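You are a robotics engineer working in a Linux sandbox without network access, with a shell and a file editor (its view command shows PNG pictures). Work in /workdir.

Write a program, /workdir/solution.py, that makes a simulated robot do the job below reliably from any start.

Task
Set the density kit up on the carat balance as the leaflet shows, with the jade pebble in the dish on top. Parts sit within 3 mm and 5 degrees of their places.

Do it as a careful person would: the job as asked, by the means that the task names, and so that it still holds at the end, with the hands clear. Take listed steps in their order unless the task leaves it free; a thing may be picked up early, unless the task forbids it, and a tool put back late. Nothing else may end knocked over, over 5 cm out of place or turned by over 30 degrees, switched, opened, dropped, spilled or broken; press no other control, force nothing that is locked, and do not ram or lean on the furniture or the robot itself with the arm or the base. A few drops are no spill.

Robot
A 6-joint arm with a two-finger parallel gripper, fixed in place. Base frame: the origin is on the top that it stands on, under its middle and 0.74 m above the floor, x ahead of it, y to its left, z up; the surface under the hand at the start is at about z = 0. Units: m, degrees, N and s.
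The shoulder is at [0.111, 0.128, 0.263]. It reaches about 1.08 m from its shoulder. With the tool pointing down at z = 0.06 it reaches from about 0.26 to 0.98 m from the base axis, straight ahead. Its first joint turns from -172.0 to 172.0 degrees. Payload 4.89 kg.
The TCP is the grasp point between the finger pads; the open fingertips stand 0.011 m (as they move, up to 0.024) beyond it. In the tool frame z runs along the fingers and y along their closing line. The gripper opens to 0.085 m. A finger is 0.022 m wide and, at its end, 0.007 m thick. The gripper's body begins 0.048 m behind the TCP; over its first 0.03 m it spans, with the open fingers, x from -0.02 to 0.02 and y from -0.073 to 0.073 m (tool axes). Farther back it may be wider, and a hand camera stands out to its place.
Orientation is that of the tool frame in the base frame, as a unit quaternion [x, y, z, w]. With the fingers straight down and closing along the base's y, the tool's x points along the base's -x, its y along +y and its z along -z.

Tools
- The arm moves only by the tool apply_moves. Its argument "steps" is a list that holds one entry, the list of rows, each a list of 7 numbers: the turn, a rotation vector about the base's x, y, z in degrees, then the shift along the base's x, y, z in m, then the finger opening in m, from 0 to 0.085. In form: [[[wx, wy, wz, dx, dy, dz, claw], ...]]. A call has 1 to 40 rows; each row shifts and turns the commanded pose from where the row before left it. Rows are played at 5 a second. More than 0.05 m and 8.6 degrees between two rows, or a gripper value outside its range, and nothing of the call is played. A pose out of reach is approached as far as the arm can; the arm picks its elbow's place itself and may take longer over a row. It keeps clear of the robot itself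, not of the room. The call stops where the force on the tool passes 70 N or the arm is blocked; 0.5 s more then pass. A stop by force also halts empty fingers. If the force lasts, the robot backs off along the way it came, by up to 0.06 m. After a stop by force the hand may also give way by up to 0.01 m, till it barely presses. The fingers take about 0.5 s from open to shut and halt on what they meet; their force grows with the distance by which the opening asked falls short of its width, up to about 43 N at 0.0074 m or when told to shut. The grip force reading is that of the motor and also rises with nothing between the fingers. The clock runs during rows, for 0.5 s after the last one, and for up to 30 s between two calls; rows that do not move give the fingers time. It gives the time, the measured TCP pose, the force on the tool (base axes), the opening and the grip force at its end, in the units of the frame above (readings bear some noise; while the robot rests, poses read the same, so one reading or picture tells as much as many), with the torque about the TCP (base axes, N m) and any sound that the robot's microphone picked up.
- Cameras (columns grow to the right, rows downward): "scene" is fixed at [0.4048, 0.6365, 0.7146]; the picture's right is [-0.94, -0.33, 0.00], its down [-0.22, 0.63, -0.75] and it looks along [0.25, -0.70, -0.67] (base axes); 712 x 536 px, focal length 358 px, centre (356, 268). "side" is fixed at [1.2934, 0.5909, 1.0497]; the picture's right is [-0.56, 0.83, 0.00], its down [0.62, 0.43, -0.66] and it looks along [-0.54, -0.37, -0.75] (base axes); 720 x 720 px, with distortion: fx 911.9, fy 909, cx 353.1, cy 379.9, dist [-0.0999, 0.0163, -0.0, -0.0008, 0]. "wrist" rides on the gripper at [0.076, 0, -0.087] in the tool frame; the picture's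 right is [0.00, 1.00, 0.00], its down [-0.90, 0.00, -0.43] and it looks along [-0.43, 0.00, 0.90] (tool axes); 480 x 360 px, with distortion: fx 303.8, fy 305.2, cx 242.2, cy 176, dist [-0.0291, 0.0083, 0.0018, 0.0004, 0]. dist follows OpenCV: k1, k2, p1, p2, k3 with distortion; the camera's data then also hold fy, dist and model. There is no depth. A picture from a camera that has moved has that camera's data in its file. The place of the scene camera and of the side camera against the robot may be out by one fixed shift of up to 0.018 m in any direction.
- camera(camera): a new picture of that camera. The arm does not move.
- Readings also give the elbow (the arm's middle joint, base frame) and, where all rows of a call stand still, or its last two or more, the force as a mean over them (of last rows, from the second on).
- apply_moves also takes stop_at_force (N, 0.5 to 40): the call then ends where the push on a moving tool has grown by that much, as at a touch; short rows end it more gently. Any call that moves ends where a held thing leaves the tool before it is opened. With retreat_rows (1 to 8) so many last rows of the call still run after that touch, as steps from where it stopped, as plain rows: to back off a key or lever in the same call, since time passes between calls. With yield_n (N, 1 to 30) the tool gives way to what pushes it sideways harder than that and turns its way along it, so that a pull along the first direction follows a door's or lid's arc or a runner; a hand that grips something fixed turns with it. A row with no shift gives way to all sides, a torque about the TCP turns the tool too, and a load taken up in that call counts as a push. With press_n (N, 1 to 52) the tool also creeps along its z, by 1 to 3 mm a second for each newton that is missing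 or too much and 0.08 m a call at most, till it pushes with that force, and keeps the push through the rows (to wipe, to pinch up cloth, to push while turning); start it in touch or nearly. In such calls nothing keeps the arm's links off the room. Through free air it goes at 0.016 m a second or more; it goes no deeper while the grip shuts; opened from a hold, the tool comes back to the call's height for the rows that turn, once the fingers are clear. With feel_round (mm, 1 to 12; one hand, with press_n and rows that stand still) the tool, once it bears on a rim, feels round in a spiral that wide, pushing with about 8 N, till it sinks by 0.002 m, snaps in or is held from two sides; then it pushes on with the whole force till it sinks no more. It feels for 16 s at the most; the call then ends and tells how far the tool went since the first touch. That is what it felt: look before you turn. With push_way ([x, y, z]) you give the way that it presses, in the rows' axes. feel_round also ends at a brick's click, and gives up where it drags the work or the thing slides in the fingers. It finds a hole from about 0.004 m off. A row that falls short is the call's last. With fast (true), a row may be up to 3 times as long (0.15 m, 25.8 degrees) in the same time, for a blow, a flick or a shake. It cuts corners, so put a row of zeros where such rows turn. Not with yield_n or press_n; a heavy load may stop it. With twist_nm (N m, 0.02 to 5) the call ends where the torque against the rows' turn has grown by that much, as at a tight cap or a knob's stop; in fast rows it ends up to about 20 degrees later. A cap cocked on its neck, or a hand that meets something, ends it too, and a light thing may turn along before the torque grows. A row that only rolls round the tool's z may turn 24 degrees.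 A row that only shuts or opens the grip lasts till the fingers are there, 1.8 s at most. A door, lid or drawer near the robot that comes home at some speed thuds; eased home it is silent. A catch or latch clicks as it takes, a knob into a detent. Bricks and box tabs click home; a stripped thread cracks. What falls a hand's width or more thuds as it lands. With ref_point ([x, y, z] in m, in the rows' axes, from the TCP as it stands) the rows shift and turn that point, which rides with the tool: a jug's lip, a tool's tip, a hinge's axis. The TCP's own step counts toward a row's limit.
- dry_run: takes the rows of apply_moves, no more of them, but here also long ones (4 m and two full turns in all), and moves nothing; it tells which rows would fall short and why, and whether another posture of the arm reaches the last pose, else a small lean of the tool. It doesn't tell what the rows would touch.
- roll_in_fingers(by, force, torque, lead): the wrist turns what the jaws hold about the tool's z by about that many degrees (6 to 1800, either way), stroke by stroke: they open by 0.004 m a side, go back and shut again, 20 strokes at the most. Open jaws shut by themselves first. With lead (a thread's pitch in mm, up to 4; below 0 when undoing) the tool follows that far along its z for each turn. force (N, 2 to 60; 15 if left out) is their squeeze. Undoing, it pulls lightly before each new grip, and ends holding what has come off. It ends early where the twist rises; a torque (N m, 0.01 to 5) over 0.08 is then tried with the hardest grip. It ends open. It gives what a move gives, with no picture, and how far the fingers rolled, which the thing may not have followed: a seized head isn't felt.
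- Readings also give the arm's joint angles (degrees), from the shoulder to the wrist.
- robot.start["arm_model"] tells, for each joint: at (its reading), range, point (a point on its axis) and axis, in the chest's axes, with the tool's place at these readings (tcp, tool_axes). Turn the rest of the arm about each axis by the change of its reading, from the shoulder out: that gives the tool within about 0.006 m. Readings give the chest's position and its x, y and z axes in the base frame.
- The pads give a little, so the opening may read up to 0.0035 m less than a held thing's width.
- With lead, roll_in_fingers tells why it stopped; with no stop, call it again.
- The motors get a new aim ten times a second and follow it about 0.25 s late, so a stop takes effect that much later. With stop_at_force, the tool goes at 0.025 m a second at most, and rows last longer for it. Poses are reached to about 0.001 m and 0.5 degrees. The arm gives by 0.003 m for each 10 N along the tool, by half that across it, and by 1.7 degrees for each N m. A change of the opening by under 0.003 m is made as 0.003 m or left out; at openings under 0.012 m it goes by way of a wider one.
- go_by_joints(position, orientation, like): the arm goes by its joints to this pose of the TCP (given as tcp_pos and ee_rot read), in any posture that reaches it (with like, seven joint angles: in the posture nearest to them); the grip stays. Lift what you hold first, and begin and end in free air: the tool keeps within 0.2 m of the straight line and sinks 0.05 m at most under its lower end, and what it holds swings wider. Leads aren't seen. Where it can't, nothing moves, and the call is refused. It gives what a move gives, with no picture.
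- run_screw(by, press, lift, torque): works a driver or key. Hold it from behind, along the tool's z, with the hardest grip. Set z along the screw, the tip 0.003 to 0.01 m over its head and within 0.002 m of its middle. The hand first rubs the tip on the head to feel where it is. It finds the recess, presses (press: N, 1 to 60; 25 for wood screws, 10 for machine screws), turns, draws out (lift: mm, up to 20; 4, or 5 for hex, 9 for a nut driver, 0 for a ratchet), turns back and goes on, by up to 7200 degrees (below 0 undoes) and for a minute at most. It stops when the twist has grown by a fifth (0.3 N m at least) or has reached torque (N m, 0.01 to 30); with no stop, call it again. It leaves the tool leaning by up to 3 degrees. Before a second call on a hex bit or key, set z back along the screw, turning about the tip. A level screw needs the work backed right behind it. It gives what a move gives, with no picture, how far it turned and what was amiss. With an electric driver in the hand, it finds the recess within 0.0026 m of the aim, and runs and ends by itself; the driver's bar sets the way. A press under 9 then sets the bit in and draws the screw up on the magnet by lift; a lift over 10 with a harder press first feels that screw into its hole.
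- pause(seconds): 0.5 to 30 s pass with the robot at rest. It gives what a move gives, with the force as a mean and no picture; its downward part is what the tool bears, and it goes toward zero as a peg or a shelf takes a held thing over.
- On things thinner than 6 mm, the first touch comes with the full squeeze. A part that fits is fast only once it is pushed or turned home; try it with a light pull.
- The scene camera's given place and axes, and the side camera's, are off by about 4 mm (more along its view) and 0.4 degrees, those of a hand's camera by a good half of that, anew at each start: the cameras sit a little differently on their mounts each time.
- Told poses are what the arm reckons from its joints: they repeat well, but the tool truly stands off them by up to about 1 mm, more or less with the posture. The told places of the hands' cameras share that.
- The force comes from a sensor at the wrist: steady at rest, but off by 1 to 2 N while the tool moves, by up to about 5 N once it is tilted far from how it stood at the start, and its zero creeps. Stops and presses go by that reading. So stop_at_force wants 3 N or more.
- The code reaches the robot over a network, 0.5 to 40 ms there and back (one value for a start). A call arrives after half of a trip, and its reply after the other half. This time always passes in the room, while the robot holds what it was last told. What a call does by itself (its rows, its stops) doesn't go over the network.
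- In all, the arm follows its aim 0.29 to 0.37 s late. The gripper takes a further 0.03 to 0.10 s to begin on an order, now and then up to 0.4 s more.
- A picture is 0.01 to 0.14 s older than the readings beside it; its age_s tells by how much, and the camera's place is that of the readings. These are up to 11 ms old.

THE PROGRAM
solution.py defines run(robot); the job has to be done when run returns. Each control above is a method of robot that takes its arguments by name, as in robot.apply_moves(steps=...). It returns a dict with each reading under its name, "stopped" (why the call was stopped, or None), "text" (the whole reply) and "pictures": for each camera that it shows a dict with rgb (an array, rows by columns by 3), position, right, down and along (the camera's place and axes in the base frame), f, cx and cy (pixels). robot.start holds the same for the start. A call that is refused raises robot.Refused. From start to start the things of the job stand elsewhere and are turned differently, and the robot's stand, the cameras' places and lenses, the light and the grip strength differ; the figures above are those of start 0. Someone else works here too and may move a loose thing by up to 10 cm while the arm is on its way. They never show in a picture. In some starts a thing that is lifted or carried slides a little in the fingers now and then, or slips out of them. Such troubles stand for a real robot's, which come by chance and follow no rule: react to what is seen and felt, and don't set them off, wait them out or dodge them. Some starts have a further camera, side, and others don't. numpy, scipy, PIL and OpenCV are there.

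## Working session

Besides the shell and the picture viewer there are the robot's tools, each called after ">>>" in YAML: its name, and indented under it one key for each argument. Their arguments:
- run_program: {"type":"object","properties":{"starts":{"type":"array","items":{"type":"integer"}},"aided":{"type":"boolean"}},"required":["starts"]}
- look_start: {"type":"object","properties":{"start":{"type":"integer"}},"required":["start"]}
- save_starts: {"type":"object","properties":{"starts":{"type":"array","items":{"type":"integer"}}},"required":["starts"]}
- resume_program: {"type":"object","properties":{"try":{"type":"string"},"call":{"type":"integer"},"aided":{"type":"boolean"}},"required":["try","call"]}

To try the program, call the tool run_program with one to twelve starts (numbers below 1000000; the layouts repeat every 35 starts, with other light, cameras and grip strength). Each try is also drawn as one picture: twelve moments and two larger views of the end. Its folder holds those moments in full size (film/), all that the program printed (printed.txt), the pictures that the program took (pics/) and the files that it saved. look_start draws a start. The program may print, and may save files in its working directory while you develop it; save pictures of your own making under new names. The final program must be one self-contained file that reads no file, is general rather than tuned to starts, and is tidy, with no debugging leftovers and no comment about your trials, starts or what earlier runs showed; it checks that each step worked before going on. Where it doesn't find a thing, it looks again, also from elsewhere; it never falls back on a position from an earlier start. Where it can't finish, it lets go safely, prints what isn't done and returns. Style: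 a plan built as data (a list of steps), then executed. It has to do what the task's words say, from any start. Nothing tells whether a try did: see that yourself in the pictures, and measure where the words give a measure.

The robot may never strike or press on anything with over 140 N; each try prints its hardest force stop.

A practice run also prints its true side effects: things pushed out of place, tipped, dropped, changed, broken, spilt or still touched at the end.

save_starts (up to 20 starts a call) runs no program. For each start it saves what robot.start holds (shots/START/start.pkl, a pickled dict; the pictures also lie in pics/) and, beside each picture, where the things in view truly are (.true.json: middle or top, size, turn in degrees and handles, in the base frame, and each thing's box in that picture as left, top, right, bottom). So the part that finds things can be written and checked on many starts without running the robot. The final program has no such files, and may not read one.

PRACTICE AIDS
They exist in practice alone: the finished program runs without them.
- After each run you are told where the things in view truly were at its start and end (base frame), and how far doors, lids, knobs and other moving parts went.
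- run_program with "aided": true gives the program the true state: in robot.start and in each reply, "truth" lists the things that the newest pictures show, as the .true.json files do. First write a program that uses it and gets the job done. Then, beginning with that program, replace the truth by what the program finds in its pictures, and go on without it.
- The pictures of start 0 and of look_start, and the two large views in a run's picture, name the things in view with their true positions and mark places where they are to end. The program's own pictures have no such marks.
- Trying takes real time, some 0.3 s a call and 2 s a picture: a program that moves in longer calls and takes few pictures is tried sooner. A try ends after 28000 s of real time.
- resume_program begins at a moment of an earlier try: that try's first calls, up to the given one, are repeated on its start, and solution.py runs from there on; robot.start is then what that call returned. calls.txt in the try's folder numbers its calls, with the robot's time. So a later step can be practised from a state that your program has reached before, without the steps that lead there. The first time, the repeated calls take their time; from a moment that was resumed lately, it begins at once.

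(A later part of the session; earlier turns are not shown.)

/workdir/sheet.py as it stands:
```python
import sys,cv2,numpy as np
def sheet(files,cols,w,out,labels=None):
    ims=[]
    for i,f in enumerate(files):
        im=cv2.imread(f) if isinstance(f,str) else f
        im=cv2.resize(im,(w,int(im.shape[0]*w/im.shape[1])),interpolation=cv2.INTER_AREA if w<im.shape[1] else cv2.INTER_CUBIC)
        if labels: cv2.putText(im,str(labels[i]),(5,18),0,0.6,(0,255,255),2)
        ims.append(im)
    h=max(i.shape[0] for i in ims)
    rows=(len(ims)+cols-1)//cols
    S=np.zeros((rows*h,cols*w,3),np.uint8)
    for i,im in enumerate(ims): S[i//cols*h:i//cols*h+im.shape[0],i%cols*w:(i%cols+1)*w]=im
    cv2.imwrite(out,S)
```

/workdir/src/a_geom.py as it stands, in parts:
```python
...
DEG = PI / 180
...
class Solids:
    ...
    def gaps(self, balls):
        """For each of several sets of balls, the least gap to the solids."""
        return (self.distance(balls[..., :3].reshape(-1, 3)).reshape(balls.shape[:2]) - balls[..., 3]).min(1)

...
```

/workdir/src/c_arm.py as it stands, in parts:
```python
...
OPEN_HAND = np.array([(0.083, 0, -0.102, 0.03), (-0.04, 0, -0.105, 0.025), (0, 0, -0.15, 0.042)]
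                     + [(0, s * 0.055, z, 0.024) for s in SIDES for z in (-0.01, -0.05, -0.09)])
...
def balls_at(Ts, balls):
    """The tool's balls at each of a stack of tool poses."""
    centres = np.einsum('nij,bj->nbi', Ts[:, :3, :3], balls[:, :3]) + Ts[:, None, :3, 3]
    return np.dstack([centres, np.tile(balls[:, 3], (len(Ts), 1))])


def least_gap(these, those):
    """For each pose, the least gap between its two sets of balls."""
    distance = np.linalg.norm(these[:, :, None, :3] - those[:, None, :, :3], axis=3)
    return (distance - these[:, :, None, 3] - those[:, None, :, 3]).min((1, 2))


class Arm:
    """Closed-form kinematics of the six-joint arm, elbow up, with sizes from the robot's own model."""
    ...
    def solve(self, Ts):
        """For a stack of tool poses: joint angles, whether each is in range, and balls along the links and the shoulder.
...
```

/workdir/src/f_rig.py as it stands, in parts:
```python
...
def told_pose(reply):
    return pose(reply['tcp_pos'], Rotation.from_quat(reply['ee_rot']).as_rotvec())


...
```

```bash
cd /workdir && cat t_sim.py; cat dev.py | head -60; ls shots | head -80; cat src/e_search.py
```

```text
"""kinematic harness: t_sim.py SLIPPROB SEED layouts..."""
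from dev import *
import types,io
from multiprocessing import Pool
W=pickle.load(open('worlds.pkl','rb')); PICS=pickle.load(open('shots/0/start.pkl','rb'))
class Robot:
    class Refused(Exception): pass
    def __init__(s,k,p,seed):
        s.start=PICS; s.truth={n:T.copy() for n,T in W[k]['places'].items()}; s.p=p; s.rng=np.random.default_rng(seed*100+k)
        s.T=told_pose(PICS); s.w=OPEN; s.held=None; s.log=[]; s.worst=(1,''); s.high=[]; s.rows=0
    def dry_run(s,steps): return {}
    def apply_moves(s,steps,**o):
        j=s.job; stopped=None; chain=[]
        for r in steps[0]:
            s.T=advanced(s.T,r[3:6],np.array(r[:3])*DEG); chain.append(s.T); s.rows+=1
            if s.held and r[6]>s.w+.002: s.truth[s.held]=s.let(s.held,s.T@s.rel); s.held=None
            if not s.held:
                s.w=r[6]
                g=s.pending
                if g and r[6]<g[1].width and apart(s.T,s.truth[g[0]]@g[1].pose)[0]<.002:
                    s.held=g[0]; s.rel=inverse(s.T)@s.truth.pop(g[0]); s.w=g[1].width; s.pending=None
            elif np.linalg.norm(r[3:6])>.004:
                P=s.T@s.rel; s.high.append(heights(SHAPES[s.held].balls,P)[0])
                if s.rng.random()<s.p/30: s.drop(P); s.w=r[6]; stopped='left'; break
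        if np.abs(np.array(steps[0])[:,:6]).max()>0 and not stopped:
            near=[n for n in s.truth if n not in ((s.pending[0],) if s.pending else ())]
            S=Solids([TABLE]*0+[x for n in near for x in placed(SHAPES[n].solids,s.truth[n])]); g=j.arm.clearance(chain,hand_balls(s.w),S).min()
            if s.held and np.abs(np.array(steps[0])[:,3:5]).sum()>.03:
                g=min(g,Solids([TABLE]+[x for n in near for x in placed(SHAPES[n].solids,s.truth[n])]).gaps(balls_at(np.array(chain)@s.rel,SHAPES[s.held].balls)).min())
            if g<s.worst[0] and s.doing not in('release','feel','centre'): s.worst=(g,s.doing)
        return dict(tcp_pos=s.T[:3,3].copy(),ee_rot=Rotation.from_matrix(s.T[:3,:3]).as_quat(),gripper_width=s.w,stopped=stopped)
    def let(s,n,T):
        if n==PEBBLE and T[2,3]>.1: return flat(*(T[:2,3]+s.rng.normal(0,.003,2)),T[2,3]-.0066)
        if T[2,3]>.055 and tilt_of(T)<.01: return shifted(T,-UP*.0006)
        if any(abs(tilt_of(T)-tilt_of(t))<.01 for t in SHAPES[n].tips): return flat(*T[:2,3])
        return shifted(T,-UP*carry(T,SHAPES[n].edges[:,:3])[:,2].min())
    def drop(s,P):
        n=s.held; sh=SHAPES[n]; s.held=None; B=s.truth[BALANCE]
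        S=Solids([(PLATE[0],PLATE[1]+.1*UP,False)]+[x for m,T in s.truth.items() for x in placed(SHAPES[m].solids,T)])
        for k in range(999):
            T=flat(*(carry(P,sh.middle)[:2]+s.rng.normal(0,.03+.001*k,2)),0,s.rng.uniform(0,7))@sh.lies[s.rng.integers(len(sh.lies))]
            if S.gaps(moved_balls(sh.balls,T)[None])[0]>0.002 and sh.gap(moved_balls(hand_balls(s.w),inverse(T)@s.T))>.001 and -.2<carry(inverse(B)@T,sh.middle)[1]<.24: break
        s.truth[n]=T; s.log.append(f'drop {n} t{tilt_of(T)/DEG:.0f} {carry(inverse(B)@T,sh.middle)[:2].round(2)}')
class Sim(Job):
    def look(s): return types.SimpleNamespace(eye=(s.tool@s.mount)[:3,3],tool=s.tool.copy())
    def survey(s):
        s.places=dict(s.robot.truth); s.bench=s.places[BALANCE]; s.room.append(box(span(2),(-1,-.41),(0,2),s.bench))
        s.tool=s.robot.T=s.raised(s.tool,.1); s.look_round(carry(s.bench,(0,0,PAN_TOP)),.2,4,[BALANCE])
    def examine(s,n):
        s.robot.doing='examine'; k=2 if slack_at(s.places[n]) is RESTING else 4
        if len(s.look_at(n,k))<k: s.robot.log.append(f'FEW views {n}')
        s.places[n]=s.robot.truth[n]; return True
    def find_again(s,n):
        s.robot.doing='find'; s.lost.discard(n); s.places[n]=s.robot.truth[n]
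        if len(s.look_round(s.places[n][:3,3]*(1,1,0)+.03*UP,.38,4,[n]))<4: s.robot.log.append(f'FEW far views {n}')
        return s.examine(n)
    def confirm(s,n): return s.places[n]
    def measure_in_hand(s,v): pass
    def aim_at(s,step,t): s.check_hand(); return t
    def is_seated(s,step,views):
        if len(views)<3: s.robot.log.append(f'FEW seat views {step.part}')
        s.places[step.part]=s.robot.truth[step.part]; return s.on_seat(step,s.places[step.part])
    def take(s,step,g): s.robot.doing='take '+step.part; s.robot.pending=(step.part,g); Job.take(s,step,g)
    def carry_over(s,p): s.robot.doing='carry '+s.held; Job.carry_over(s,p); s.robot.doing='put '+s.held
    def low_way(s,B):
        t=time.process_time(); p=Job.low_way(s,B); s.robot.t=max(getattr(s.robot,'t',0),time.process_time()-t); return p
    def release(s,T): s.robot.doing='release'; Job.release(s,T); s.robot.doing='after'
    def feel_cup(s): s.robot.doing='feel'; Job.feel_cup(s); s.places[CUP]=s.robot.truth[CUP]; s.fallen-={CUP} if s.places[CUP][2,2]>0 else set()
    def centre_pebble(s): s.robot.doing='centre'; Job.centre_pebble(s); s.robot.truth[PEBBLE][:2,3]=s.places[BALANCE][:2,3]; s.robot.doing='after'
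    def note(s,what,name,x=None,*m):
        if what=='way' and (x=='high' or VERBOSE): s.robot.log.append(f'{name} {x}')
        if what=='event' and m: s.robot.log.append(f'{m[0]}')
VERBOSE=os.environ.get('V')
def one(a):
    k,p,seed=a; r=Robot(k,p,seed); r.pending=None; r.doing='survey'; j=r.job=Sim(r); t=time.time(); out=io.StringIO()
    with contextlib.redirect_stdout(out):
        try: j.survey(); j.carry_out(PLAN); res='ok'
        except (Trouble,Unable) as e: res=f'FAIL {e}'
    tr=collections.Counter(l[:40] for l in out.getvalue().splitlines() if '(left)' not in l)
    h=np.array(r.high)
    return f'{k} {res} gap {r.worst[0]*1000:.0f} {r.worst[1]} rows {r.rows} carry {len(h)} >.1:{(h>.1).sum()} >.18:{(h>.18).sum()} {getattr(r,"t",0):.1f}s {dict(tr) or ""} '+'; '.join(r.log)
if __name__=='__main__':
    ks=[int(a) for a in sys.argv[3:]] or range(35)
    with Pool(2) as P:
        for o in P.imap(one,[(k,float(sys.argv[1]),int(sys.argv[2])) for k in ks]): print(o,flush=True)
import pickle,sys,json,glob,os,time
for f in sorted(glob.glob('/workdir/src/[a-w]_*.py')): exec(compile(open(f).read(),f,'exec'))
from sheet import sheet
np.set_printoptions(suppress=True,linewidth=170)
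def overlay(view,shape,T,others=None,z=3,pad=15,size=None):
    pts,pix,loc,n=project_edges(shape,T,view,unhidden(shape,T,view,others))
    im=cv2.resize(view.rgb[...,::-1],None,fx=z,fy=z,interpolation=cv2.INTER_CUBIC)
    if not len(pix): return im
    for u in pix: cv2.circle(im,(int(round(((u[0]+.5)*z-.5)*8)),int(round(((u[1]+.5)*z-.5)*8))),8,(0,255,255),-1,cv2.LINE_AA,3)
    c=(pix.min(0)+pix.max(0))/2*z; h=((pix.max(0)-pix.min(0)).max()/2+pad)*z
    h=int(h); im=cv2.copyMakeBorder(im,h+9,h+9,h+9,h+9,0); c=c.astype(int)+h+9
    return im[c[1]-h:c[1]+h,c[0]-h:c[0]+h]
def shot_truth(s):
    T={}
    for f in glob.glob(f'/workdir/shots/{s}/pics/*.true.json'):
        for t in json.load(open(f))['things']: T[t['name']]=t
    return T
def bal_true(t): return flat(*t['centre'][:2],0,(t['yaw']-180)*DEG)@flat(0,-.032)

def revive(d,mount=None):
    v=View.__new__(View); v.__dict__.update(d)
    v.light=cv2.GaussianBlur((v.rgb.astype(np.float32)/255)**2.2,(0,0),0.7)
    if mount is not None: v.mount=mount
    return v
def load_survey(s):
    f=sorted(glob.glob(f'/workdir/runs/*_start{s}/survey.pkl'))[-1]
    d=pickle.load(open(f,'rb')); m=d['views'][0]['mount'].copy()
    d['views']=[revive(v,m) for v in d['views']]; d['scene']=revive(d['scene']); d['mount']=m
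    arm=Arm(d['start'])
    for v in d['views']: v.cover(np.c_[arm.solve(v.tool[None])[3][0], np.full(5, 0.075)])
    return d
def bgr(v): return np.ascontiguousarray(v.rgb[...,::-1])
def load_log(run):
    d=pickle.load(open(glob.glob(f'/workdir/runs/{run}*/log.pkl')[0],'rb')); V=[]
    for e in d['log']:
        if e[0]=='view':
            v=revive(e[1],e[2]); v.places,v.held,v.in_hand,v.width=e[3:]; V.append(v)
    return V,d
def full(v,items,z=2):
    im=cv2.resize(bgr(v),None,fx=z,fy=z,interpolation=cv2.INTER_CUBIC)
    for k,(n,T) in enumerate(items):
        oth=Solids([x for m,P in items if m!=n for x in placed(SHAPES[m].blockers,P)])
        pix=project_edges(SHAPES[n],T,v,unhidden(SHAPES[n],T,v,oth))[1]
        for u in pix: cv2.circle(im,(int(round(((u[0]+.5)*z-.5)*8)),int(round(((u[1]+.5)*z-.5)*8))),8,[(0,255,255),(0,0,255),(0,255,0),(255,0,255)][k%4],-1,cv2.LINE_AA,3)
    return im
def scene_of(v,names=None):
    it=[(v.held,v.tool@v.in_hand)] if v.held else []
    return it+[(n,T) for n,T in v.places.items() if names is None or n in names]
0
1
10
104
105
106
107
108
109
11
110
111
113
114
115
116
117
118
119
12
120
121
122
123
124
125
126
127
128
129
13
130
131
132
133
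134
135
136
137
138
139
14
147
15
16
17
174
18
182
19
2
20
209
21
22
23
24
25
26
27
28
29
3
30
31
32
33
34
4
42
5
6
69
8
9


DOUBTFUL, FOUND, SURE = 0.36, 0.45, 0.6


class Sweep:
    """Searches a patch of the table for a shape, by how well its marks run along the edges of several views."""

    def __init__(self, views, origin, x, y, cell, known=Solids([])):
        self.views, self.origin, self.ranges, self.cell, self.layers = views, origin, (x, y), cell, {}
        self.grid = np.stack(np.meshgrid(np.arange(*x, cell), np.arange(*y, cell), [0.0]), -1)[:, :, 0]
        self.grain = []
        for view in views:
            tone = cv2.GaussianBlur(np.sqrt(view.rgb.astype(np.float32) / 255 + 0.02), (0, 0), 1.0)
            gy, gx = np.gradient(tone, axis=(0, 1))
            xx, yy, xy = (gx * gx).sum(2), (gy * gy).sum(2), (gx * gy).sum(2)
            grain = np.dstack([xx - yy, 2 * xy]) / (xx + yy + 0.012 ** 2)[..., None] * view.unexplained(known)[..., None]
            blur = 0.4 * cell * view.focal[0] / max(view.eye[2] / max(-view.camera[2, 2], 0.4), 0.1)
            self.grain.append(cv2.GaussianBlur(grain.astype(np.float32), (0, 0), max(blur, 0.5)))

    def _layer(self, level):
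        """At this level, per cell, the form that tells how well a 3D tangent runs along the pictures' edges."""
        if level not in self.layers:
            points = carry(self.origin, self.grid + UP * level * self.cell)
            total = np.zeros((6, *points.shape[:2]), np.float32)
            seen = np.full(points.shape[:2], 0.7, np.float32)
            for view, grain in zip(self.views, self.grain):
                pixels, local = view.project(points)
                shown = view.shows(pixels, local)
                c, s = np.moveaxis(sample(grain, pixels) * shown[..., None], -1, 0)
                right, down, along = (self.origin[:3, :3].T @ view.camera[:3, :3]).T
                ray = (local[..., :2] / np.maximum(local[..., 2:], 0.03)).astype(np.float32)
                a = [right[i] - ray[..., 0] * along[i] for i in range(3)]
                b = [down[i] - ray[..., 1] * along[i] for i in range(3)]
                for k, (i, j) in enumerate(zip(*np.triu_indices(3))):
                    total[k] -= (c * (a[i] * a[j] - b[i] * b[j]) + s * (a[i] * b[j] + b[i] * a[j])) * (1 if i == j else 2)
                seen += shown
            self.layers[level] = total / seen
        return self.layers[level]

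    def _tint(self, level, colour):
        """At this level, per cell, how much the pictures show of the colour."""
        if (level, colour) not in self.layers:
            points = carry(self.origin, self.grid + UP * level * self.cell)
            total, seen = 0.0, 0.7
            for view in self.views:
                pixels, local = view.project(points)
                shown = view.shows(pixels, local)
                total, seen = total + shown * sample(view.tint(colour), pixels), seen + shown
            self.layers[level, colour] = (total / seen).astype(np.float32)[None]
        return self.layers[level, colour]

    def _peaks(self, shape, lie, yaws):
        """Pairs (score, pose) of the shape, lying as given, that score more than their neighbours, the best first."""
        marks = shape.all_marks if tilt_of(lie) > 60 * DEG else shape.marks
        points, tangents = carry(lie, np.vstack([marks[:, :3], shape.skin])), marks[:, 3:] @ lie[:3, :3].T
        if yaws is None:
            period = shape.period if abs(lie[2, 2]) > 0.999 else 2 * PI
            yaws = np.arange(0, period + 1e-6, self.cell / np.hypot(*points[:, :2].T).max())
        rows, columns = self.grid.shape[:2]
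        top, turn = np.full((rows, columns), -1.0, np.float32), np.zeros((rows, columns))
        first, second = np.triu_indices(3)
        for yaw in yaws:
            score, ways = np.zeros((rows, columns), np.float32), carry(flat(yaw=yaw), tangents)
            cells = np.round(carry(flat(yaw=yaw), points) / self.cell).astype(int).tolist()
            for (dx, dy, level), weights in itertools.zip_longest(cells, (ways[:, first] * ways[:, second]).tolist()):
                if abs(dx) >= columns or abs(dy) >= rows:
                    continue
                into = score[max(-dy, 0):rows - max(dy, 0), max(-dx, 0):columns - max(dx, 0)]
                layer = self._layer(level) if weights else self._tint(level, shape.colour)
                layer = layer[:, max(dy, 0):rows + min(dy, 0), max(dx, 0):columns + min(dx, 0)]
                for channel, weight in zip(layer, weights or [0.6 * len(tangents) / len(shape.skin)]):
                    if abs(weight) > 0.05:
                        into += weight * channel
            turn[score > top] = yaw
            top = np.maximum(top, score)
        peaks = np.argwhere(top == ndimage.maximum_filter(top, 5))
        for row, column in peaks[np.argsort(-top[tuple(peaks.T)])][:400]:
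            yield top[row, column] / len(marks), self.origin @ flat(*self.grid[row, column], turn[row, column]) @ lie

    def best(self, shape, count, lies=(np.eye(4),), yaws=None, avoid=None):
        """The likeliest poses of the shape, lying in one of these ways, that rest on the table or on the solids to avoid."""
        peaks = heapq.merge(*(self._peaks(shape, lie, yaws) for lie in lies), key=lambda pair: -pair[0])
        return list(itertools.islice((T for _, T in peaks if avoid is None or abs(overlap(shape, T, avoid)) < 0.02), count))

    def coarser(self, known):
        return Sweep(self.views, self.origin, *self.ranges, 0.007, known)

    def patches(self, colour, avoid, count=2):
        """Poses on the strongest patches of the colour at any height, with x along their length."""
        volume = np.concatenate([self._tint(level, colour) for level in range(round(0.26 / self.cell))])
        points = carry(self.origin, self.grid + UP * self.cell * np.arange(len(volume))[:, None, None, None])
        likely = volume > 0.25
        volume[likely] *= avoid.distance(points[likely]) > 0.003
        for _ in range(count):
            peak = np.unravel_index(np.argmax(ndimage.uniform_filter(volume, 3)), volume.shape)
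            if volume[peak] > 0.35:
                labels = ndimage.label(volume > 0.7 * volume[peak], np.ones((3, 3, 3)))[0]
                patch = points[labels == labels[peak]]
                length = np.linalg.svd(patch - patch.mean(0), full_matrices=False)[2][0]
                yield flat(*patch.mean(0), np.arctan2(length[1], length[0])) @ pose(turn=(0, -np.arcsin(length[2]), 0))
                volume[np.linalg.norm(points - patch.mean(0), axis=3) < 0.07] = 0


def overlap(shape, T, solids):
    """How deep the thing at T reaches into the solids or the table."""
    centres, radii = carry(T, shape.balls[:, :3]), shape.balls[:, 3]
    return (radii - np.minimum(solids.distance(centres), centres[:, 2])).max()


def measure(name, T, views, slack=RESTING, others=None, **options):
    if name == PEBBLE:
        return fit_blob(SHAPES[name], T, views, slack, others)
    return fit(SHAPES[name], T, views, slack, others=others, **options)


def best_of(fits):
    return max(fits, key=lambda found: found.merit, default=Fit(np.eye(4), 0.0, 0.0))


def grope(name, starts, views, slack, others):
    """The best fit from many starting poses."""
    rough = sorted((measure(name, T, views, slack, others, reaches=(8, 4, 2)) for T in starts), key=lambda found: -found.merit)
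    return best_of(measure(name, found.pose, views, slack, others) for found in rough[:4])


def around(T, xs, ys, zs, tips=(0,)):
    """Poses round T: shifted along the axes, and tipped about the y axis."""
    return [pose((x, y, z), (0, tip, 0)) @ T for x, y, z, tip in itertools.product(xs, ys, zs, tips)]


def odd_lies(shape):
    """The ways in which a fallen part may rest: leaning with any side up, or lying on top of something."""
    leans = [pose(turn=(tilt, 0, 0)) @ flat(yaw=spin) for tilt in np.arange(1, 12) * 15 * DEG
             for spin in np.linspace(0, shape.period, 1 + int(shape.period * np.sin(tilt) / (16 * DEG)), endpoint=False)]
    return [shape.laid(T) for T in leans] + [shifted(lie, UP * h) for lie in shape.lies for h in np.arange(0.014, 0.22, 0.007)]


def doubted(fits):
    return [dataclasses.replace(found, support=found.support - 0.05) for found in fits]


def usual_fits(name, sweep, others, avoid):
    """Batches of fits of the thing in the sweep: upright, by its colour alone, and lying on the table."""
    shape, views = SHAPES[name], sweep.views
    for lie in shape.lies:
        guesses = sweep.best(shape, 4, [lie], np.arange(-24, 25, 1.2) * DEG if name == LEAFLET else None, avoid)
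        yield [measure(name, T, views, RESTING, others) for T in guesses]
        if name not in (LEAFLET, REST):
            yield doubted(measure(name, T, views, LOOSE, others, reaches=(10, 8, 6, 4, 3, 2, 1.5)) for T in guesses)
        if name in (HANGER, PEBBLE) and lie is shape.lies[0]:
            rolls, shifts = (np.arange(24) * 15 * DEG, (-0.02, 0, 0.02)) if name == HANGER else ((0,), (0,))
            for patch in sweep.patches(shape.colour, avoid):
                patch = patch if name == HANGER else flat(*patch[:3, 3])
                starts = [patch @ pose((x, 0, 0), (roll, 0, 0)) @ pose(-shape.skin.mean(0)) for roll in rolls for x in shifts]
                yield [grope(name, [T for T in starts if overlap(shape, T, avoid) < 0.025], views, LOOSE, others)]


def odd_fits(name, sweep, others, avoid):
    """A batch of fits of a part that leans on something or lies on top of it."""
    if name in (FRAME, BRIDGE, CUP, DISH):
        guesses = sweep.coarser(others).best(SHAPES[name], 150, odd_lies(SHAPES[name]), avoid=avoid)
        yield doubted(grope(name, guesses[first::5], sweep.views, LOOSE, others) for first in range(5))


def search(name, sweeps, others, avoid, thorough=False):
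    """Fits of the thing anywhere in the sweeps that rest on the table or on the solids to avoid, the best first."""
    stages = itertools.zip_longest(*(usual_fits(name, sweep, others, avoid) for sweep in sweeps), fillvalue=())
    fits = []
    for batch in itertools.chain(itertools.chain.from_iterable(stages), odd_fits(name, sweeps[0], others, avoid) if thorough else ()):
        fits += [found for found in batch if -0.012 < overlap(SHAPES[name], found.pose, avoid) < 0.008]
        if best_of(fits).merit > SURE:
            break
    return sorted(fits, key=lambda found: -found.merit)


def balance_likeness(T, view):
    """How well brightness and blueness round pose T follow the balance: white case, dark panel, blue top round it."""
    panel = [(x, 0.0962 + 0.053 * share, 0.058 - 0.0284 * share, light, blue)
             for x, share, light, blue in [(x, 0.35, 0.6, -0.3) for x in np.linspace(-0.035, 0.035, 6)]
             + [(x, share, 0.15, 0.3) for x in np.linspace(-0.07, 0.07, 10) for share in (0.75, 0.9)]
             + [(x, 0.35, 0.45, 1.3) for x in (-0.07, -0.063, 0.063, 0.07)]]
    top = [(x, y, PLATE_TOP, 0.85, 0) for x in np.linspace(-0.07, 0.07, 5) for y in (-0.075, 0.072, 0.087)]
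    top += [(x, y, PLATE_TOP, 0.85, 0) for x in (-0.07, 0.07) for y in (-0.04, 0, 0.04)]
    slots = [(x, y, 0.065, 0.35, 0) for x in (-0.02, 0, 0.02) for y in (-0.053, -0.041, 0.041, 0.053)]
    table = [(x, y, 0, 0.45, 1) for x in (-0.15, 0.15) for y in np.linspace(0, 0.16, 5)]
    table += [(x, 0.21, 0, 0.45, 1) for x in np.linspace(-0.09, 0.09, 5)]
    spots = np.array(panel + top + slots + table)
    pixels, local = view.project(carry(T, spots[:, :3]))
    shown = view.shows(pixels, local)
    if shown.mean() < 0.6:
        return 0.0
    colour = sample(view.rgb, pixels[None, shown])[0].astype(float)
    seen = colour.mean(1), (colour[:, 2] - colour[:, 0]) / (colour.sum(1) + 60)
    return np.mean([np.nan_to_num(np.corrcoef(seen[k], spots[shown, 3 + k])[0, 1]) for k in (0, 1)])


def spot_balance(views):
    """Poses at which the far views may show the balance, with a score, the best first. The robot stands on its table."""
    shape, guesses = SHAPES[BALANCE], []
    for view in views:
        sweep = Sweep([view], np.eye(4), span(1.0), span(1.0), 0.008)
        peaks = [T for sector in np.arange(0, 360, 2.5).reshape(18, -1) for T in sweep.best(shape, 100, yaws=sector * DEG)]
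        peaks = [T for T in peaks if np.all(np.abs(inverse(T)[:2, 3] - TABLE_MIDDLE) < TABLE_HALF)]
        guesses += sorted(peaks, key=lambda T: -balance_likeness(T, view))[:25]
    spots = []
    for T in guesses:
        fits = [fit(shape, T, [view], RESTING * (1, 1, 20, 1, 1, 1), (6, 4, 3, 2, 2, 1.5)) for view in views]
        scores = [found.support * balance_likeness(found.pose, view) for found, view in zip(fits, views)]
        spots.append((sum(scores), fits[np.argmax(scores)].pose))
    return sorted(spots, key=lambda pair: -pair[0])
```

```bash
cd /workdir && cat src/d_vision.py; ls runs/030_start25
```

```text
# ---------------------------------------------------------------- seeing

_SIN, _COS = np.sin(25.5 * DEG), np.cos(25.5 * DEG)
MOUNT = np.array([[0, -_COS, -_SIN, 0.0757], [1, 0, 0, 0], [0, -_SIN, _COS, -0.087], [0, 0, 0, 1]])
RESTING = np.array([0.02, 0.02, 0.4 * MM, 0.1 * DEG, 0.1 * DEG, 0.3])
LOOSE = np.array([0.02, 0.02, 0.02, 0.15, 0.15, 0.3])


class View:
    """A picture with the pose of its camera. One of the hand camera rides on the tool pose by the mount."""

    def __init__(self, picture, tool=None, mount=None, opening=None):
        self.rgb = np.asarray(picture['rgb'])[..., :3]
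        self.focal = np.array([picture['f'], picture.get('fy', picture['f'])], float)
        self.centre = np.array([picture['cx'], picture['cy']], float)
        self.dist = np.array(picture.get('dist', np.zeros(5)), float)
        self.size = np.array(self.rgb.shape[1::-1])
        self.light = cv2.GaussianBlur((self.rgb.astype(np.float32) / 255) ** 2.2, (0, 0), 0.7)
        self.tool, self.mount = (camera_pose(picture), np.eye(4)) if tool is None else (tool, mount)
        self.free = np.ones(self.rgb.shape[:2], np.uint8)
        if opening is not None:
            self._mask_fingers(opening)

    @property
    def camera(self):
        return self.tool @ self.mount

    @property
    def eye(self):
        return self.camera[:3, 3]

    def _mask_fingers(self, opening):
        half, tip = opening / 2, fingertip(opening)
        blocks = [(span(0.0115), (half - 0.0005, half + 0.008), (tip - 0.04, tip + 0.0005)),
                  (span(0.009), (half, half + 0.0145), (tip - 0.04, tip - 0.005)),
                  (span(0.02), (half - 0.002, half + 0.032), (tip - 0.055, tip - 0.035)),
                  (span(0.016), (half + 0.005, half + 0.052), (tip - 0.08, tip - 0.055))]
        for (x, y, z), side in itertools.product(blocks, (1, -1)):
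            corners = np.array(list(itertools.product(x, y, z))) * (1, side, 1)
            pixels = self.project(carry(self.tool, corners))[0]
            cv2.fillConvexPoly(self.free, cv2.convexHull(np.round(pixels).astype(np.int32)), 0)
        self.free = cv2.erode(self.free, np.ones((9, 9), np.uint8))

    def tint(self, colour):
        """Per pixel, from 0 to 1, how near its hue comes to this one: (red - green, blue - green) over the sum."""
        red, green, blue = np.moveaxis(cv2.GaussianBlur(self.rgb.astype(np.float32), (0, 0), 0.8), 2, 0)
        total = red + green + blue + 30
        off = ((red - green) / total - colour[0]) ** 2 + ((blue - green) / total - colour[1]) ** 2
        return np.exp(-(off / (0.45 * np.hypot(*colour)) ** 2) ** 2).astype(np.float32)

    def cover(self, balls):
        """Masks what lies behind these balls."""
        rays = self.rays(np.stack(np.meshgrid(*(np.arange(0, n, 4) + 1.5 for n in self.size)), -1))
        toward = balls[:, :3] - self.eye
        clear = (rays @ toward.T < np.sqrt(np.maximum((toward ** 2).sum(1) - balls[:, 3] ** 2, 0))).all(1)
        clear = clear.reshape(-1, len(range(0, self.size[0], 4))).astype(np.uint8)
        self.free &= cv2.resize(clear, tuple(self.size.tolist()), interpolation=cv2.INTER_NEAREST)

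    def unexplained(self, solids):
        """Per pixel, whether it is free and lies off the visible edges of the larger boxes among the solids."""
        mask, large = self.free.copy(), ~solids.round & (solids.half.max(1) > 0.02)
        for axes, centre, half in zip(solids.axes[large], solids.centre[large], solids.half[large]):
            x, y, z = map(span, half)
            points = np.vstack([oblong(x, y, z[0]), oblong(x, y, z[1]), uprights(x, y, z)])[:, :3] @ axes.T + centre
            pixels, local = self.project(points[~solids.hide(self.eye, points, MM)])
            shown = self.shows(pixels, local)
            for pixel, depth in zip(np.round(pixels[shown]).astype(int).tolist(), local[shown, 2]):
                cv2.circle(mask, pixel, int(2 + 0.004 * self.focal[0] / depth), 0, -1)
        return mask

    def project(self, points):
        """Pixels of the points, and the points in the camera's frame."""
        local = carry(inverse(self.camera), points)
        x, y = np.moveaxis(np.clip(local[..., :2] / np.maximum(local[..., 2:], 1e-3), -2, 2), -1, 0)
        k1, k2, p1, p2 = self.dist[:4]
        r = x * x + y * y
        grow = 1 + k1 * r + k2 * r * r
        bent = np.stack([x * grow + 2 * p1 * x * y + p2 * (r + 2 * x * x),
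                         y * grow + p1 * (r + 2 * y * y) + 2 * p2 * x * y], -1)
        return bent * self.focal + self.centre, local

    def shows(self, pixels, local, border=4):
        inside = ((pixels > border) & (pixels < self.size - 1 - border)).all(-1) & (local[..., 2] > 0.03)
        at = np.clip(np.round(pixels).astype(int), 0, self.size - 1)
        return inside & (self.free[at[..., 1], at[..., 0]] > 0)

    def rays(self, pixels):
        K = np.array([[self.focal[0], 0, self.centre[0]], [0, self.focal[1], self.centre[1]], [0, 0, 1]])
        plain = cv2.undistortPoints(np.asarray(pixels, float).reshape(-1, 1, 2), K, self.dist)[:, 0]
        return unit(np.c_[plain, np.ones(len(plain))]) @ self.camera[:3, :3].T

    def onto(self, pixels, height):
        """Where the pixels' rays meet the level plane at this height."""
        rays = self.rays(pixels)
        return self.eye + rays * ((height - self.eye[2]) / np.minimum(rays[:, 2], -1e-3))[:, None]


def camera_pose(picture):
    T = np.eye(4)
    T[:3, :3] = Rotation.from_matrix(np.array([picture['right'], picture['down'], picture['along']]).T).as_matrix()
    T[:3, 3] = picture['position']
    return T


def sample(image, pixels):
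    pixels = pixels.astype(np.float32)
    return cv2.remap(image, pixels[..., 0], pixels[..., 1], cv2.INTER_LINEAR, borderMode=cv2.BORDER_REPLICATE)


def unhidden(shape, T, view, others):
    """Which of the model's edge points lie in the picture with nothing in front of them."""
    eye = carry(inverse(T), view.eye)
    points = shape.outline(eye)[0]
    index = np.flatnonzero(view.shows(*view.project(carry(T, points))))
    index = index[~shape.opaque.hide(eye, points[index])]
    return index if others is None else index[~others.hide(view.eye, carry(T, points[index]), shrink=0)]


def project_edges(shape, T, view, index):
    """For these edge points, unless seen end-on: their place, pixel, place before the camera and image normal."""
    points, tangents = shape.outline(carry(inverse(T), view.eye))
    points, tangents = carry(T, points[index]), tangents[index] @ T[:3, :3].T
    pixels, local = view.project(points)
    along = view.project(points + MM * tangents)[0] - pixels
    keep = np.linalg.norm(along, axis=1) * local[:, 2] > 0.25 * MM * view.focal[0]
    return points[keep], pixels[keep], local[keep], unit(along[keep]) @ [[0, 1], [-1, 0]]


def nearest_edges(view, pixels, normals, reach):
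    """For each pixel the offset along its normal to the likeliest picture edge, and that edge's strength.

    With a long reach, the shift that suits most pixels decides between edges that run side by side.
    """
    steps = np.arange(-np.ceil(reach) - 1.5, np.ceil(reach) + 1.6, 0.5)
    across = pixels[:, None] + steps[None, :, None] * normals[:, None]
    along = (normals @ [[0, 1], [-1, 0]])[:, None]
    profile = sum(sample(view.light, across + side * along) for side in (-1.2, 0, 1.2)) / 3
    profile /= (profile.mean(1, keepdims=True) + 0.01) ** 0.7
    slope = np.linalg.norm(profile[:, 2:] - profile[:, :-2], axis=2)
    before, middle, after = slope[:, :-2], slope[:, 1:-1], slope[:, 2:]
    steps, rows = steps[2:-2], np.arange(len(pixels))
    strength = np.where((middle >= before) & (middle > after), middle ** 2 / (middle ** 2 + 0.035 ** 2), 0)
    worth, expected, width = strength * middle ** 0.25, np.zeros((len(pixels), 1)), 0.6 * reach
    if reach > 2:
        shifts = np.array([s for s in itertools.product(np.arange(-reach, reach + 1), repeat=2) if np.hypot(*s) <= reach])
        wide = ndimage.gaussian_filter1d(worth, 1.6, axis=1)
        votes = wide[rows[:, None], np.round((normals @ shifts.T - steps[0]) * 2).astype(int)].sum(0)
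        expected = normals @ shifts[np.argmax(votes * (1 - 0.15 * (shifts ** 2).sum(1) / reach ** 2))][:, None]
        width = 0.8 + 0.2 * reach
    best = np.argmax(worth * np.exp(-0.5 * ((steps - expected) / width) ** 2), 1)
    bend = np.minimum(before[rows, best] - 2 * middle[rows, best] + after[rows, best], -1e-9)
    nudge = np.clip(0.5 * (before[rows, best] - after[rows, best]) / bend, -0.5, 0.5)
    return steps[best] + 0.5 * nudge, strength[rows, best]


@dataclass
class Fit:
    pose: np.ndarray
    support: float
    seen: float
    tinted: float = 1.0

    @property
    def merit(self):
        """The share of the edges that the pictures bear out, held down where little is seen or the colour is wrong."""
        return (self.support * self.seen + 0.15) / (self.seen + 0.6) * min(1.0, self.tinted + 0.4)


def fit(shape, T, views, slack=RESTING, reaches=(6, 4, 3, 2, 1.5, 1.5), others=None, mount=None):
    """Moves the model from pose T onto the edges of the views.

    slack is how far each of the six freedoms (base axes) is expected to be off.
    With mount, that hand-camera mount is corrected in place along the way.
    """
    slack = np.r_[slack, [0.003] * 3 + [0.5 * DEG] * 3] if mount is not None else np.asarray(slack, float)
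    moved = np.zeros(len(slack))
    for stage, reach in enumerate(reaches):
        if stage % 3 == 0:
            shown = [unhidden(shape, T, view, others) for view in views]
        rows, offsets, strengths = [np.zeros((0, len(slack)))], [np.zeros(0)], [np.zeros(0)]
        for view, index in zip(views, shown):
            points, pixels, local, normals = project_edges(shape, T, view, index)
            if not len(points):
                continue
            offset, strength = nearest_edges(view, pixels, normals, reach)
            pull = normals * view.focal / local[:, 2:]
            pull = np.c_[pull, -(pull * local[:, :2]).sum(1) / local[:, 2]]
            push = pull @ view.camera[:3, :3].T
            row = [push, np.cross(points - T[:3, 3], push)]
            if mount is not None:
                row += [-pull, -np.cross(local, pull)]
            rows.append(np.hstack(row))
            offsets.append(offset)
            strengths.append(strength)
        J, offset, strength = np.vstack(rows), np.concatenate(offsets), np.concatenate(strengths)
        step = np.zeros(len(slack))
        for _ in range(4):
            weight = strength / (1 + ((offset - J @ step) / (0.4 * reach)) ** 2) ** 2
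            H = (J.T * weight) @ J + np.diag(slack ** -2.0)
            step = np.linalg.solve(H, J.T @ (weight * offset) - moved / slack ** 2)
        moved += step
        T = advanced(T, step[:3], step[3:6])
        if mount is not None:
            mount[:] = mount @ pose(step[6:9], step[9:])
    support = (strength * np.exp(-0.5 * (offset - J @ step) ** 2 / 0.8 ** 2)).sum() / max(len(offset), 1)
    return Fit(T, support, len(offset) / len(shape.edges), tinted(shape, T, views, others))


def tinted(shape, T, views, others):
    """The share of the model's skin that has its colour in the views."""
    if shape.colour is None:
        return 1.0
    points, values = carry(T, shape.skin), [0.3]
    for view in views:
        pixels, local = view.project(points)
        shown = view.shows(pixels, local) & ~(others is not None and others.hide(view.eye, points, shrink=0))
        if shown.any():
            values += list(sample(view.tint(shape.colour), pixels[None, shown])[0])
    return np.mean(values)


def fit_blob(shape, T, views, slack=RESTING, others=None):
    """Places a small rounded thing by the patches of its colour; its x axis comes to lie along its length."""
    middle = carry(T, shape.skin[0])
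    normal, right = np.diag((0.001 / np.maximum(slack[:3], 0.001)) ** 2), np.zeros(3)
    spreads, matches = [], []
    for view in views:
        pixel, local = view.project(middle[None])
        if not view.shows(pixel, local, border=12)[0] or (others is not None and others.hide(view.eye, middle[None])[0]):
            continue
        radius = shape.solids[0][1][0] * view.focal[0] / local[0, 2]
        mask = cv2.morphologyEx((view.tint(shape.colour) > 0.1).astype(np.uint8), cv2.MORPH_CLOSE, np.ones((3, 3)))
        outlines = [c for c in cv2.findContours(mask, cv2.RETR_EXTERNAL, cv2.CHAIN_APPROX_NONE)[0]
                    if 0.25 < cv2.contourArea(c) / (PI * radius ** 2) < 2 and np.linalg.norm(c.mean((0, 1)) - pixel) < 2 * radius]
        matches.append(bool(outlines))
        if outlines:
            hull = cv2.convexHull(np.vstack(outlines))[:, 0]
            moments = cv2.moments((view.onto(hull, middle[2])[:, :2] - middle[:2]).astype(np.float32) / MM)
            spot = middle + np.array([moments['m10'], moments['m01'], 0]) / moments['m00'] * MM
            ray = unit(spot - view.eye)
            across = np.eye(3) - np.outer(ray, ray)
            normal, right = normal + across, right + across @ (spot - middle)
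            spread = np.array([[moments['mu20'], moments['mu11']], [moments['mu11'], moments['mu02']]]) / moments['m00']
            spreads.append(spread * MM ** 2 - np.outer(ray[:2], ray[:2]) * (shape.skin[0, 2] / ray[2]) ** 2 / 4)
    if not spreads:
        return Fit(T, 0.0, len(matches))
    length = np.linalg.eigh(np.mean(spreads, 0))[1][:, 1]
    place = middle + np.linalg.solve(normal, right) - shape.skin[0]
    return Fit(flat(*place, np.arctan2(length[1], length[0])), np.mean(matches), len(matches) / 2)
calls.txt
film
film.png
log.pkl
moves.txt
pics
printed.txt
solution.py
```

```bash
cd /workdir && cat > t_25.py <<'E'
from dev import *
d=pickle.load(open('runs/030_start25/log.pkl','rb')); st=d['start']; print(st.keys()); print(st['tcp_pos'],st['ee_rot'],st['joint angles'])
P=pickle.load(open('shots/25/start.pkl','rb'))
arm=Arm(P); T=told_pose(P)
j,fine,balls,sh=arm.solve(T[None]); print(j/DEG,fine, arm.limits/DEG)
print(least_gap(balls_at(T[None],OPEN_HAND),balls[:,:10]), least_gap(balls[:,13:17],sh), arm.body.gaps(balls[:,1:17]), arm.body.gaps(balls[:,[0,17,18,19,20]]))
print([round(float(arm.body.gaps(balls[:,[k]])[0]),3) for k in range(21)])
for k in range(35):
    try: P=pickle.load(open(f'shots/{k}/start.pkl','rb'))
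    except: P=pickle.load(open(f'shots/{k+35}/start.pkl','rb'))
    arm=Arm(P); T=told_pose(P); j,fine,balls,sh=arm.solve(T[None])
    print(k,T[:3,3].round(2),(j[0]/DEG).round(),fine,arm.body.gaps(balls[:,1:17]).round(3), arm.body.gaps(balls[:,[0,17,18,19,20]]).round(3), np.round(P['chest position'],3))
E
python t_25.py
```

```text
dict_keys(['stopped', 'text', 'time', 'tcp_pos', 'ee_rot', 'force', 'ft_torque', 'gripper_width', 'gripper_force', 'joint angles', 'elbow', 'chest position', 'chest axes', 'arm_model'])
[-0.1335, -0.7642, 0.3209] [0.0, 1.0, 0.0, 0.0] [-114.0, 42.1, 0.0, 50.1, 92.2, 90.0, -114.0]
[[-113.99975254   42.16533818   50.05330915   92.21864732   90.         -113.99975254]] [False] [[-166.  166.]
 [ -91.  108.]
 [  12.  160.]
 [ -60.  267.]
 [  25.  142.]
 [-169.  169.]]
[0.0988465] [0.37730888] [0.05330467] [0.01149074]
[0.011, 0.053, 0.099, 0.146, 0.193, 0.241, 0.29, 0.338, 0.387, 0.387, 0.395, 0.408, 0.422, 0.407, 0.458, 0.49, 0.519, 0.121, 0.101, 0.097, 0.109]
0 [ 0.55 -0.05  0.33] [-21.   0. 107. 108.  90. -21.] [ True] [0.16] [0.141] [-0.    -0.     0.263]
1 [ 0.4  -0.33  0.36] [-61.  -4. 106. 102.  90. -61.] [ True] [0.126] [0.153] [-0.    -0.     0.263]
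2 [0.46 0.39 0.35] [ 30.   8.  96. 103.  90.  30.] [ True] [0.24] [0.194] [-0.    -0.     0.263]
3 [0.42 0.16 0.28] [  3. -12. 126. 113.  90.   3.] [ True] [0.113] [0.093] [-0.     0.     0.263]
4 [0.59 0.2  0.27] [  7.  13. 103. 115.  90.   7.] [ True] [0.255] [0.216] [ 0.    -0.     0.263]
5 [0.49 0.12 0.26] [ -2.  -3. 120. 118.  90.  -2.] [ True] [0.155] [0.129] [ 0.    -0.     0.263]
6 [ 0.37 -0.3   0.29] [-62.  -7. 120. 113.  90. -62.] [ True] [0.124] [0.167] [0.    0.    0.263]
7 [ 0.25 -0.47  0.36] [-84.   1. 101. 102.  90. -84.] [ True] [0.077] [0.134] [-0.     0.     0.263]
8 [ 0.26 -0.59  0.31] [-84.  18.  89. 106.  90. -84.] [ True] [0.078] [0.079] [ 0.    -0.     0.263]
9 [0.5  0.4  0.28] [ 30.  16.  97. 113.  90.  30.] [ True] [0.296] [0.236] [-0.     0.     0.263]
10 [0.4  0.35 0.28] [ 30.   2. 113. 115.  90.  30.] [ True] [0.199] [0.156] [-0.    -0.     0.263]
11 [ 0.51 -0.02  0.35] [-20.  -6. 110. 104.  90. -20.] [ True] [0.142] [0.13] [ 0.    -0.     0.263]
12 [ 0.38 -0.22  0.33] [-54. -15. 121. 105.  90. -54.] [ True] [0.135] [0.193] [-0.     0.     0.263]
13 [ 0.44 -0.17  0.32] [-43. -11. 118. 107.  90. -43.] [ True] [0.141] [0.16] [0.    0.    0.263]
14 [0.47 0.07 0.3 ] [ -9. -10. 120. 110.  90.  -9.] [ True] [0.13] [0.115] [ 0.    -0.     0.263]
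15 [ 0.57 -0.3   0.34] [-43.  13.  91. 104.  90. -44.] [ True] [0.172] [0.153] [ 0.    -0.     0.263]
16 [ 0.14 -0.45  0.36] [-97.  -6. 108. 102.  90. -97.] [ True] [0.037] [0.178] [-0.     0.     0.263]
17 [0.42 0.3  0.32] [ 23.  -3. 111. 108.  90.  23.] [ True] [0.164] [0.123] [ 0.    -0.     0.263]
18 [ 0.5  -0.17  0.32] [-38.  -3. 112. 109.  90. -38.] [ True] [0.143] [0.142] [0.    0.    0.263]
19 [ 0.51 -0.06  0.28] [-25.  -3. 118. 115.  90. -25.] [ True] [0.148] [0.137] [-0.     0.     0.263]
20 [ 0.39 -0.32  0.32] [-61.  -4. 112. 108.  90. -61.] [ True] [0.126] [0.155] [ 0.    -0.     0.263]
21 [ 0.56 -0.15  0.32] [-31.   5. 104. 109.  90. -31.] [ True] [0.167] [0.149] [-0.    -0.     0.263]
22 [0.58 0.09 0.36] [ -5.   4.  98. 102.  90.  -5.] [ True] [0.195] [0.161] [0.    0.    0.263]
23 [0.43 0.32 0.33] [ 25.  -1. 108. 107.  90.  25.] [ True] [0.18] [0.138] [ 0.    -0.     0.263]
24 [0.4  0.19 0.29] [  8. -13. 124. 111.  90.   9.] [ True] [0.106] [0.083] [ 0.    -0.     0.263]
25 [-0.13 -0.76  0.32] [-114.   42.   50.   92.   90. -114.] [False] [0.053] [0.011] [0.    0.    0.263]
26 [0.52 0.17 0.27] [  4.   3. 115. 117.  90.   4.] [ True] [0.188] [0.154] [ 0.    -0.     0.263]
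27 [0.5  0.06 0.35] [-10.  -8. 111. 103.  90. -10.] [ True] [0.134] [0.119] [-0.    -0.     0.263]
28 [ 0.64 -0.04  0.27] [-17.  15.  99. 114.  90. -17.] [ True] [0.233] [0.201] [-0.    -0.     0.263]
29 [0.58 0.   0.3 ] [-15.   5. 107. 112.  90. -15.] [ True] [0.186] [0.159] [-0.     0.     0.263]
30 [ 0.43 -0.12  0.31] [-39. -15. 122. 108.  90. -39.] [ True] [0.142] [0.165] [-0.     0.     0.263]
31 [ 0.59 -0.06  0.35] [-21.   5.  99. 104.  90. -21.] [ True] [0.178] [0.154] [-0.001 -0.     0.263]
32 [0.46 0.11 0.26] [ -3.  -7. 124. 117.  90.  -3.] [ True] [0.135] [0.114] [-0.    -0.     0.263]
33 [0.5  0.18 0.33] [  7.  -3. 110. 108.  90.   7.] [ True] [0.162] [0.128] [0.    0.    0.263]
34 [ 0.42 -0.3   0.3 ] [-57.  -2. 113. 111.  90. -57.] [ True] [0.13] [0.147] [0.    0.    0.263]
```

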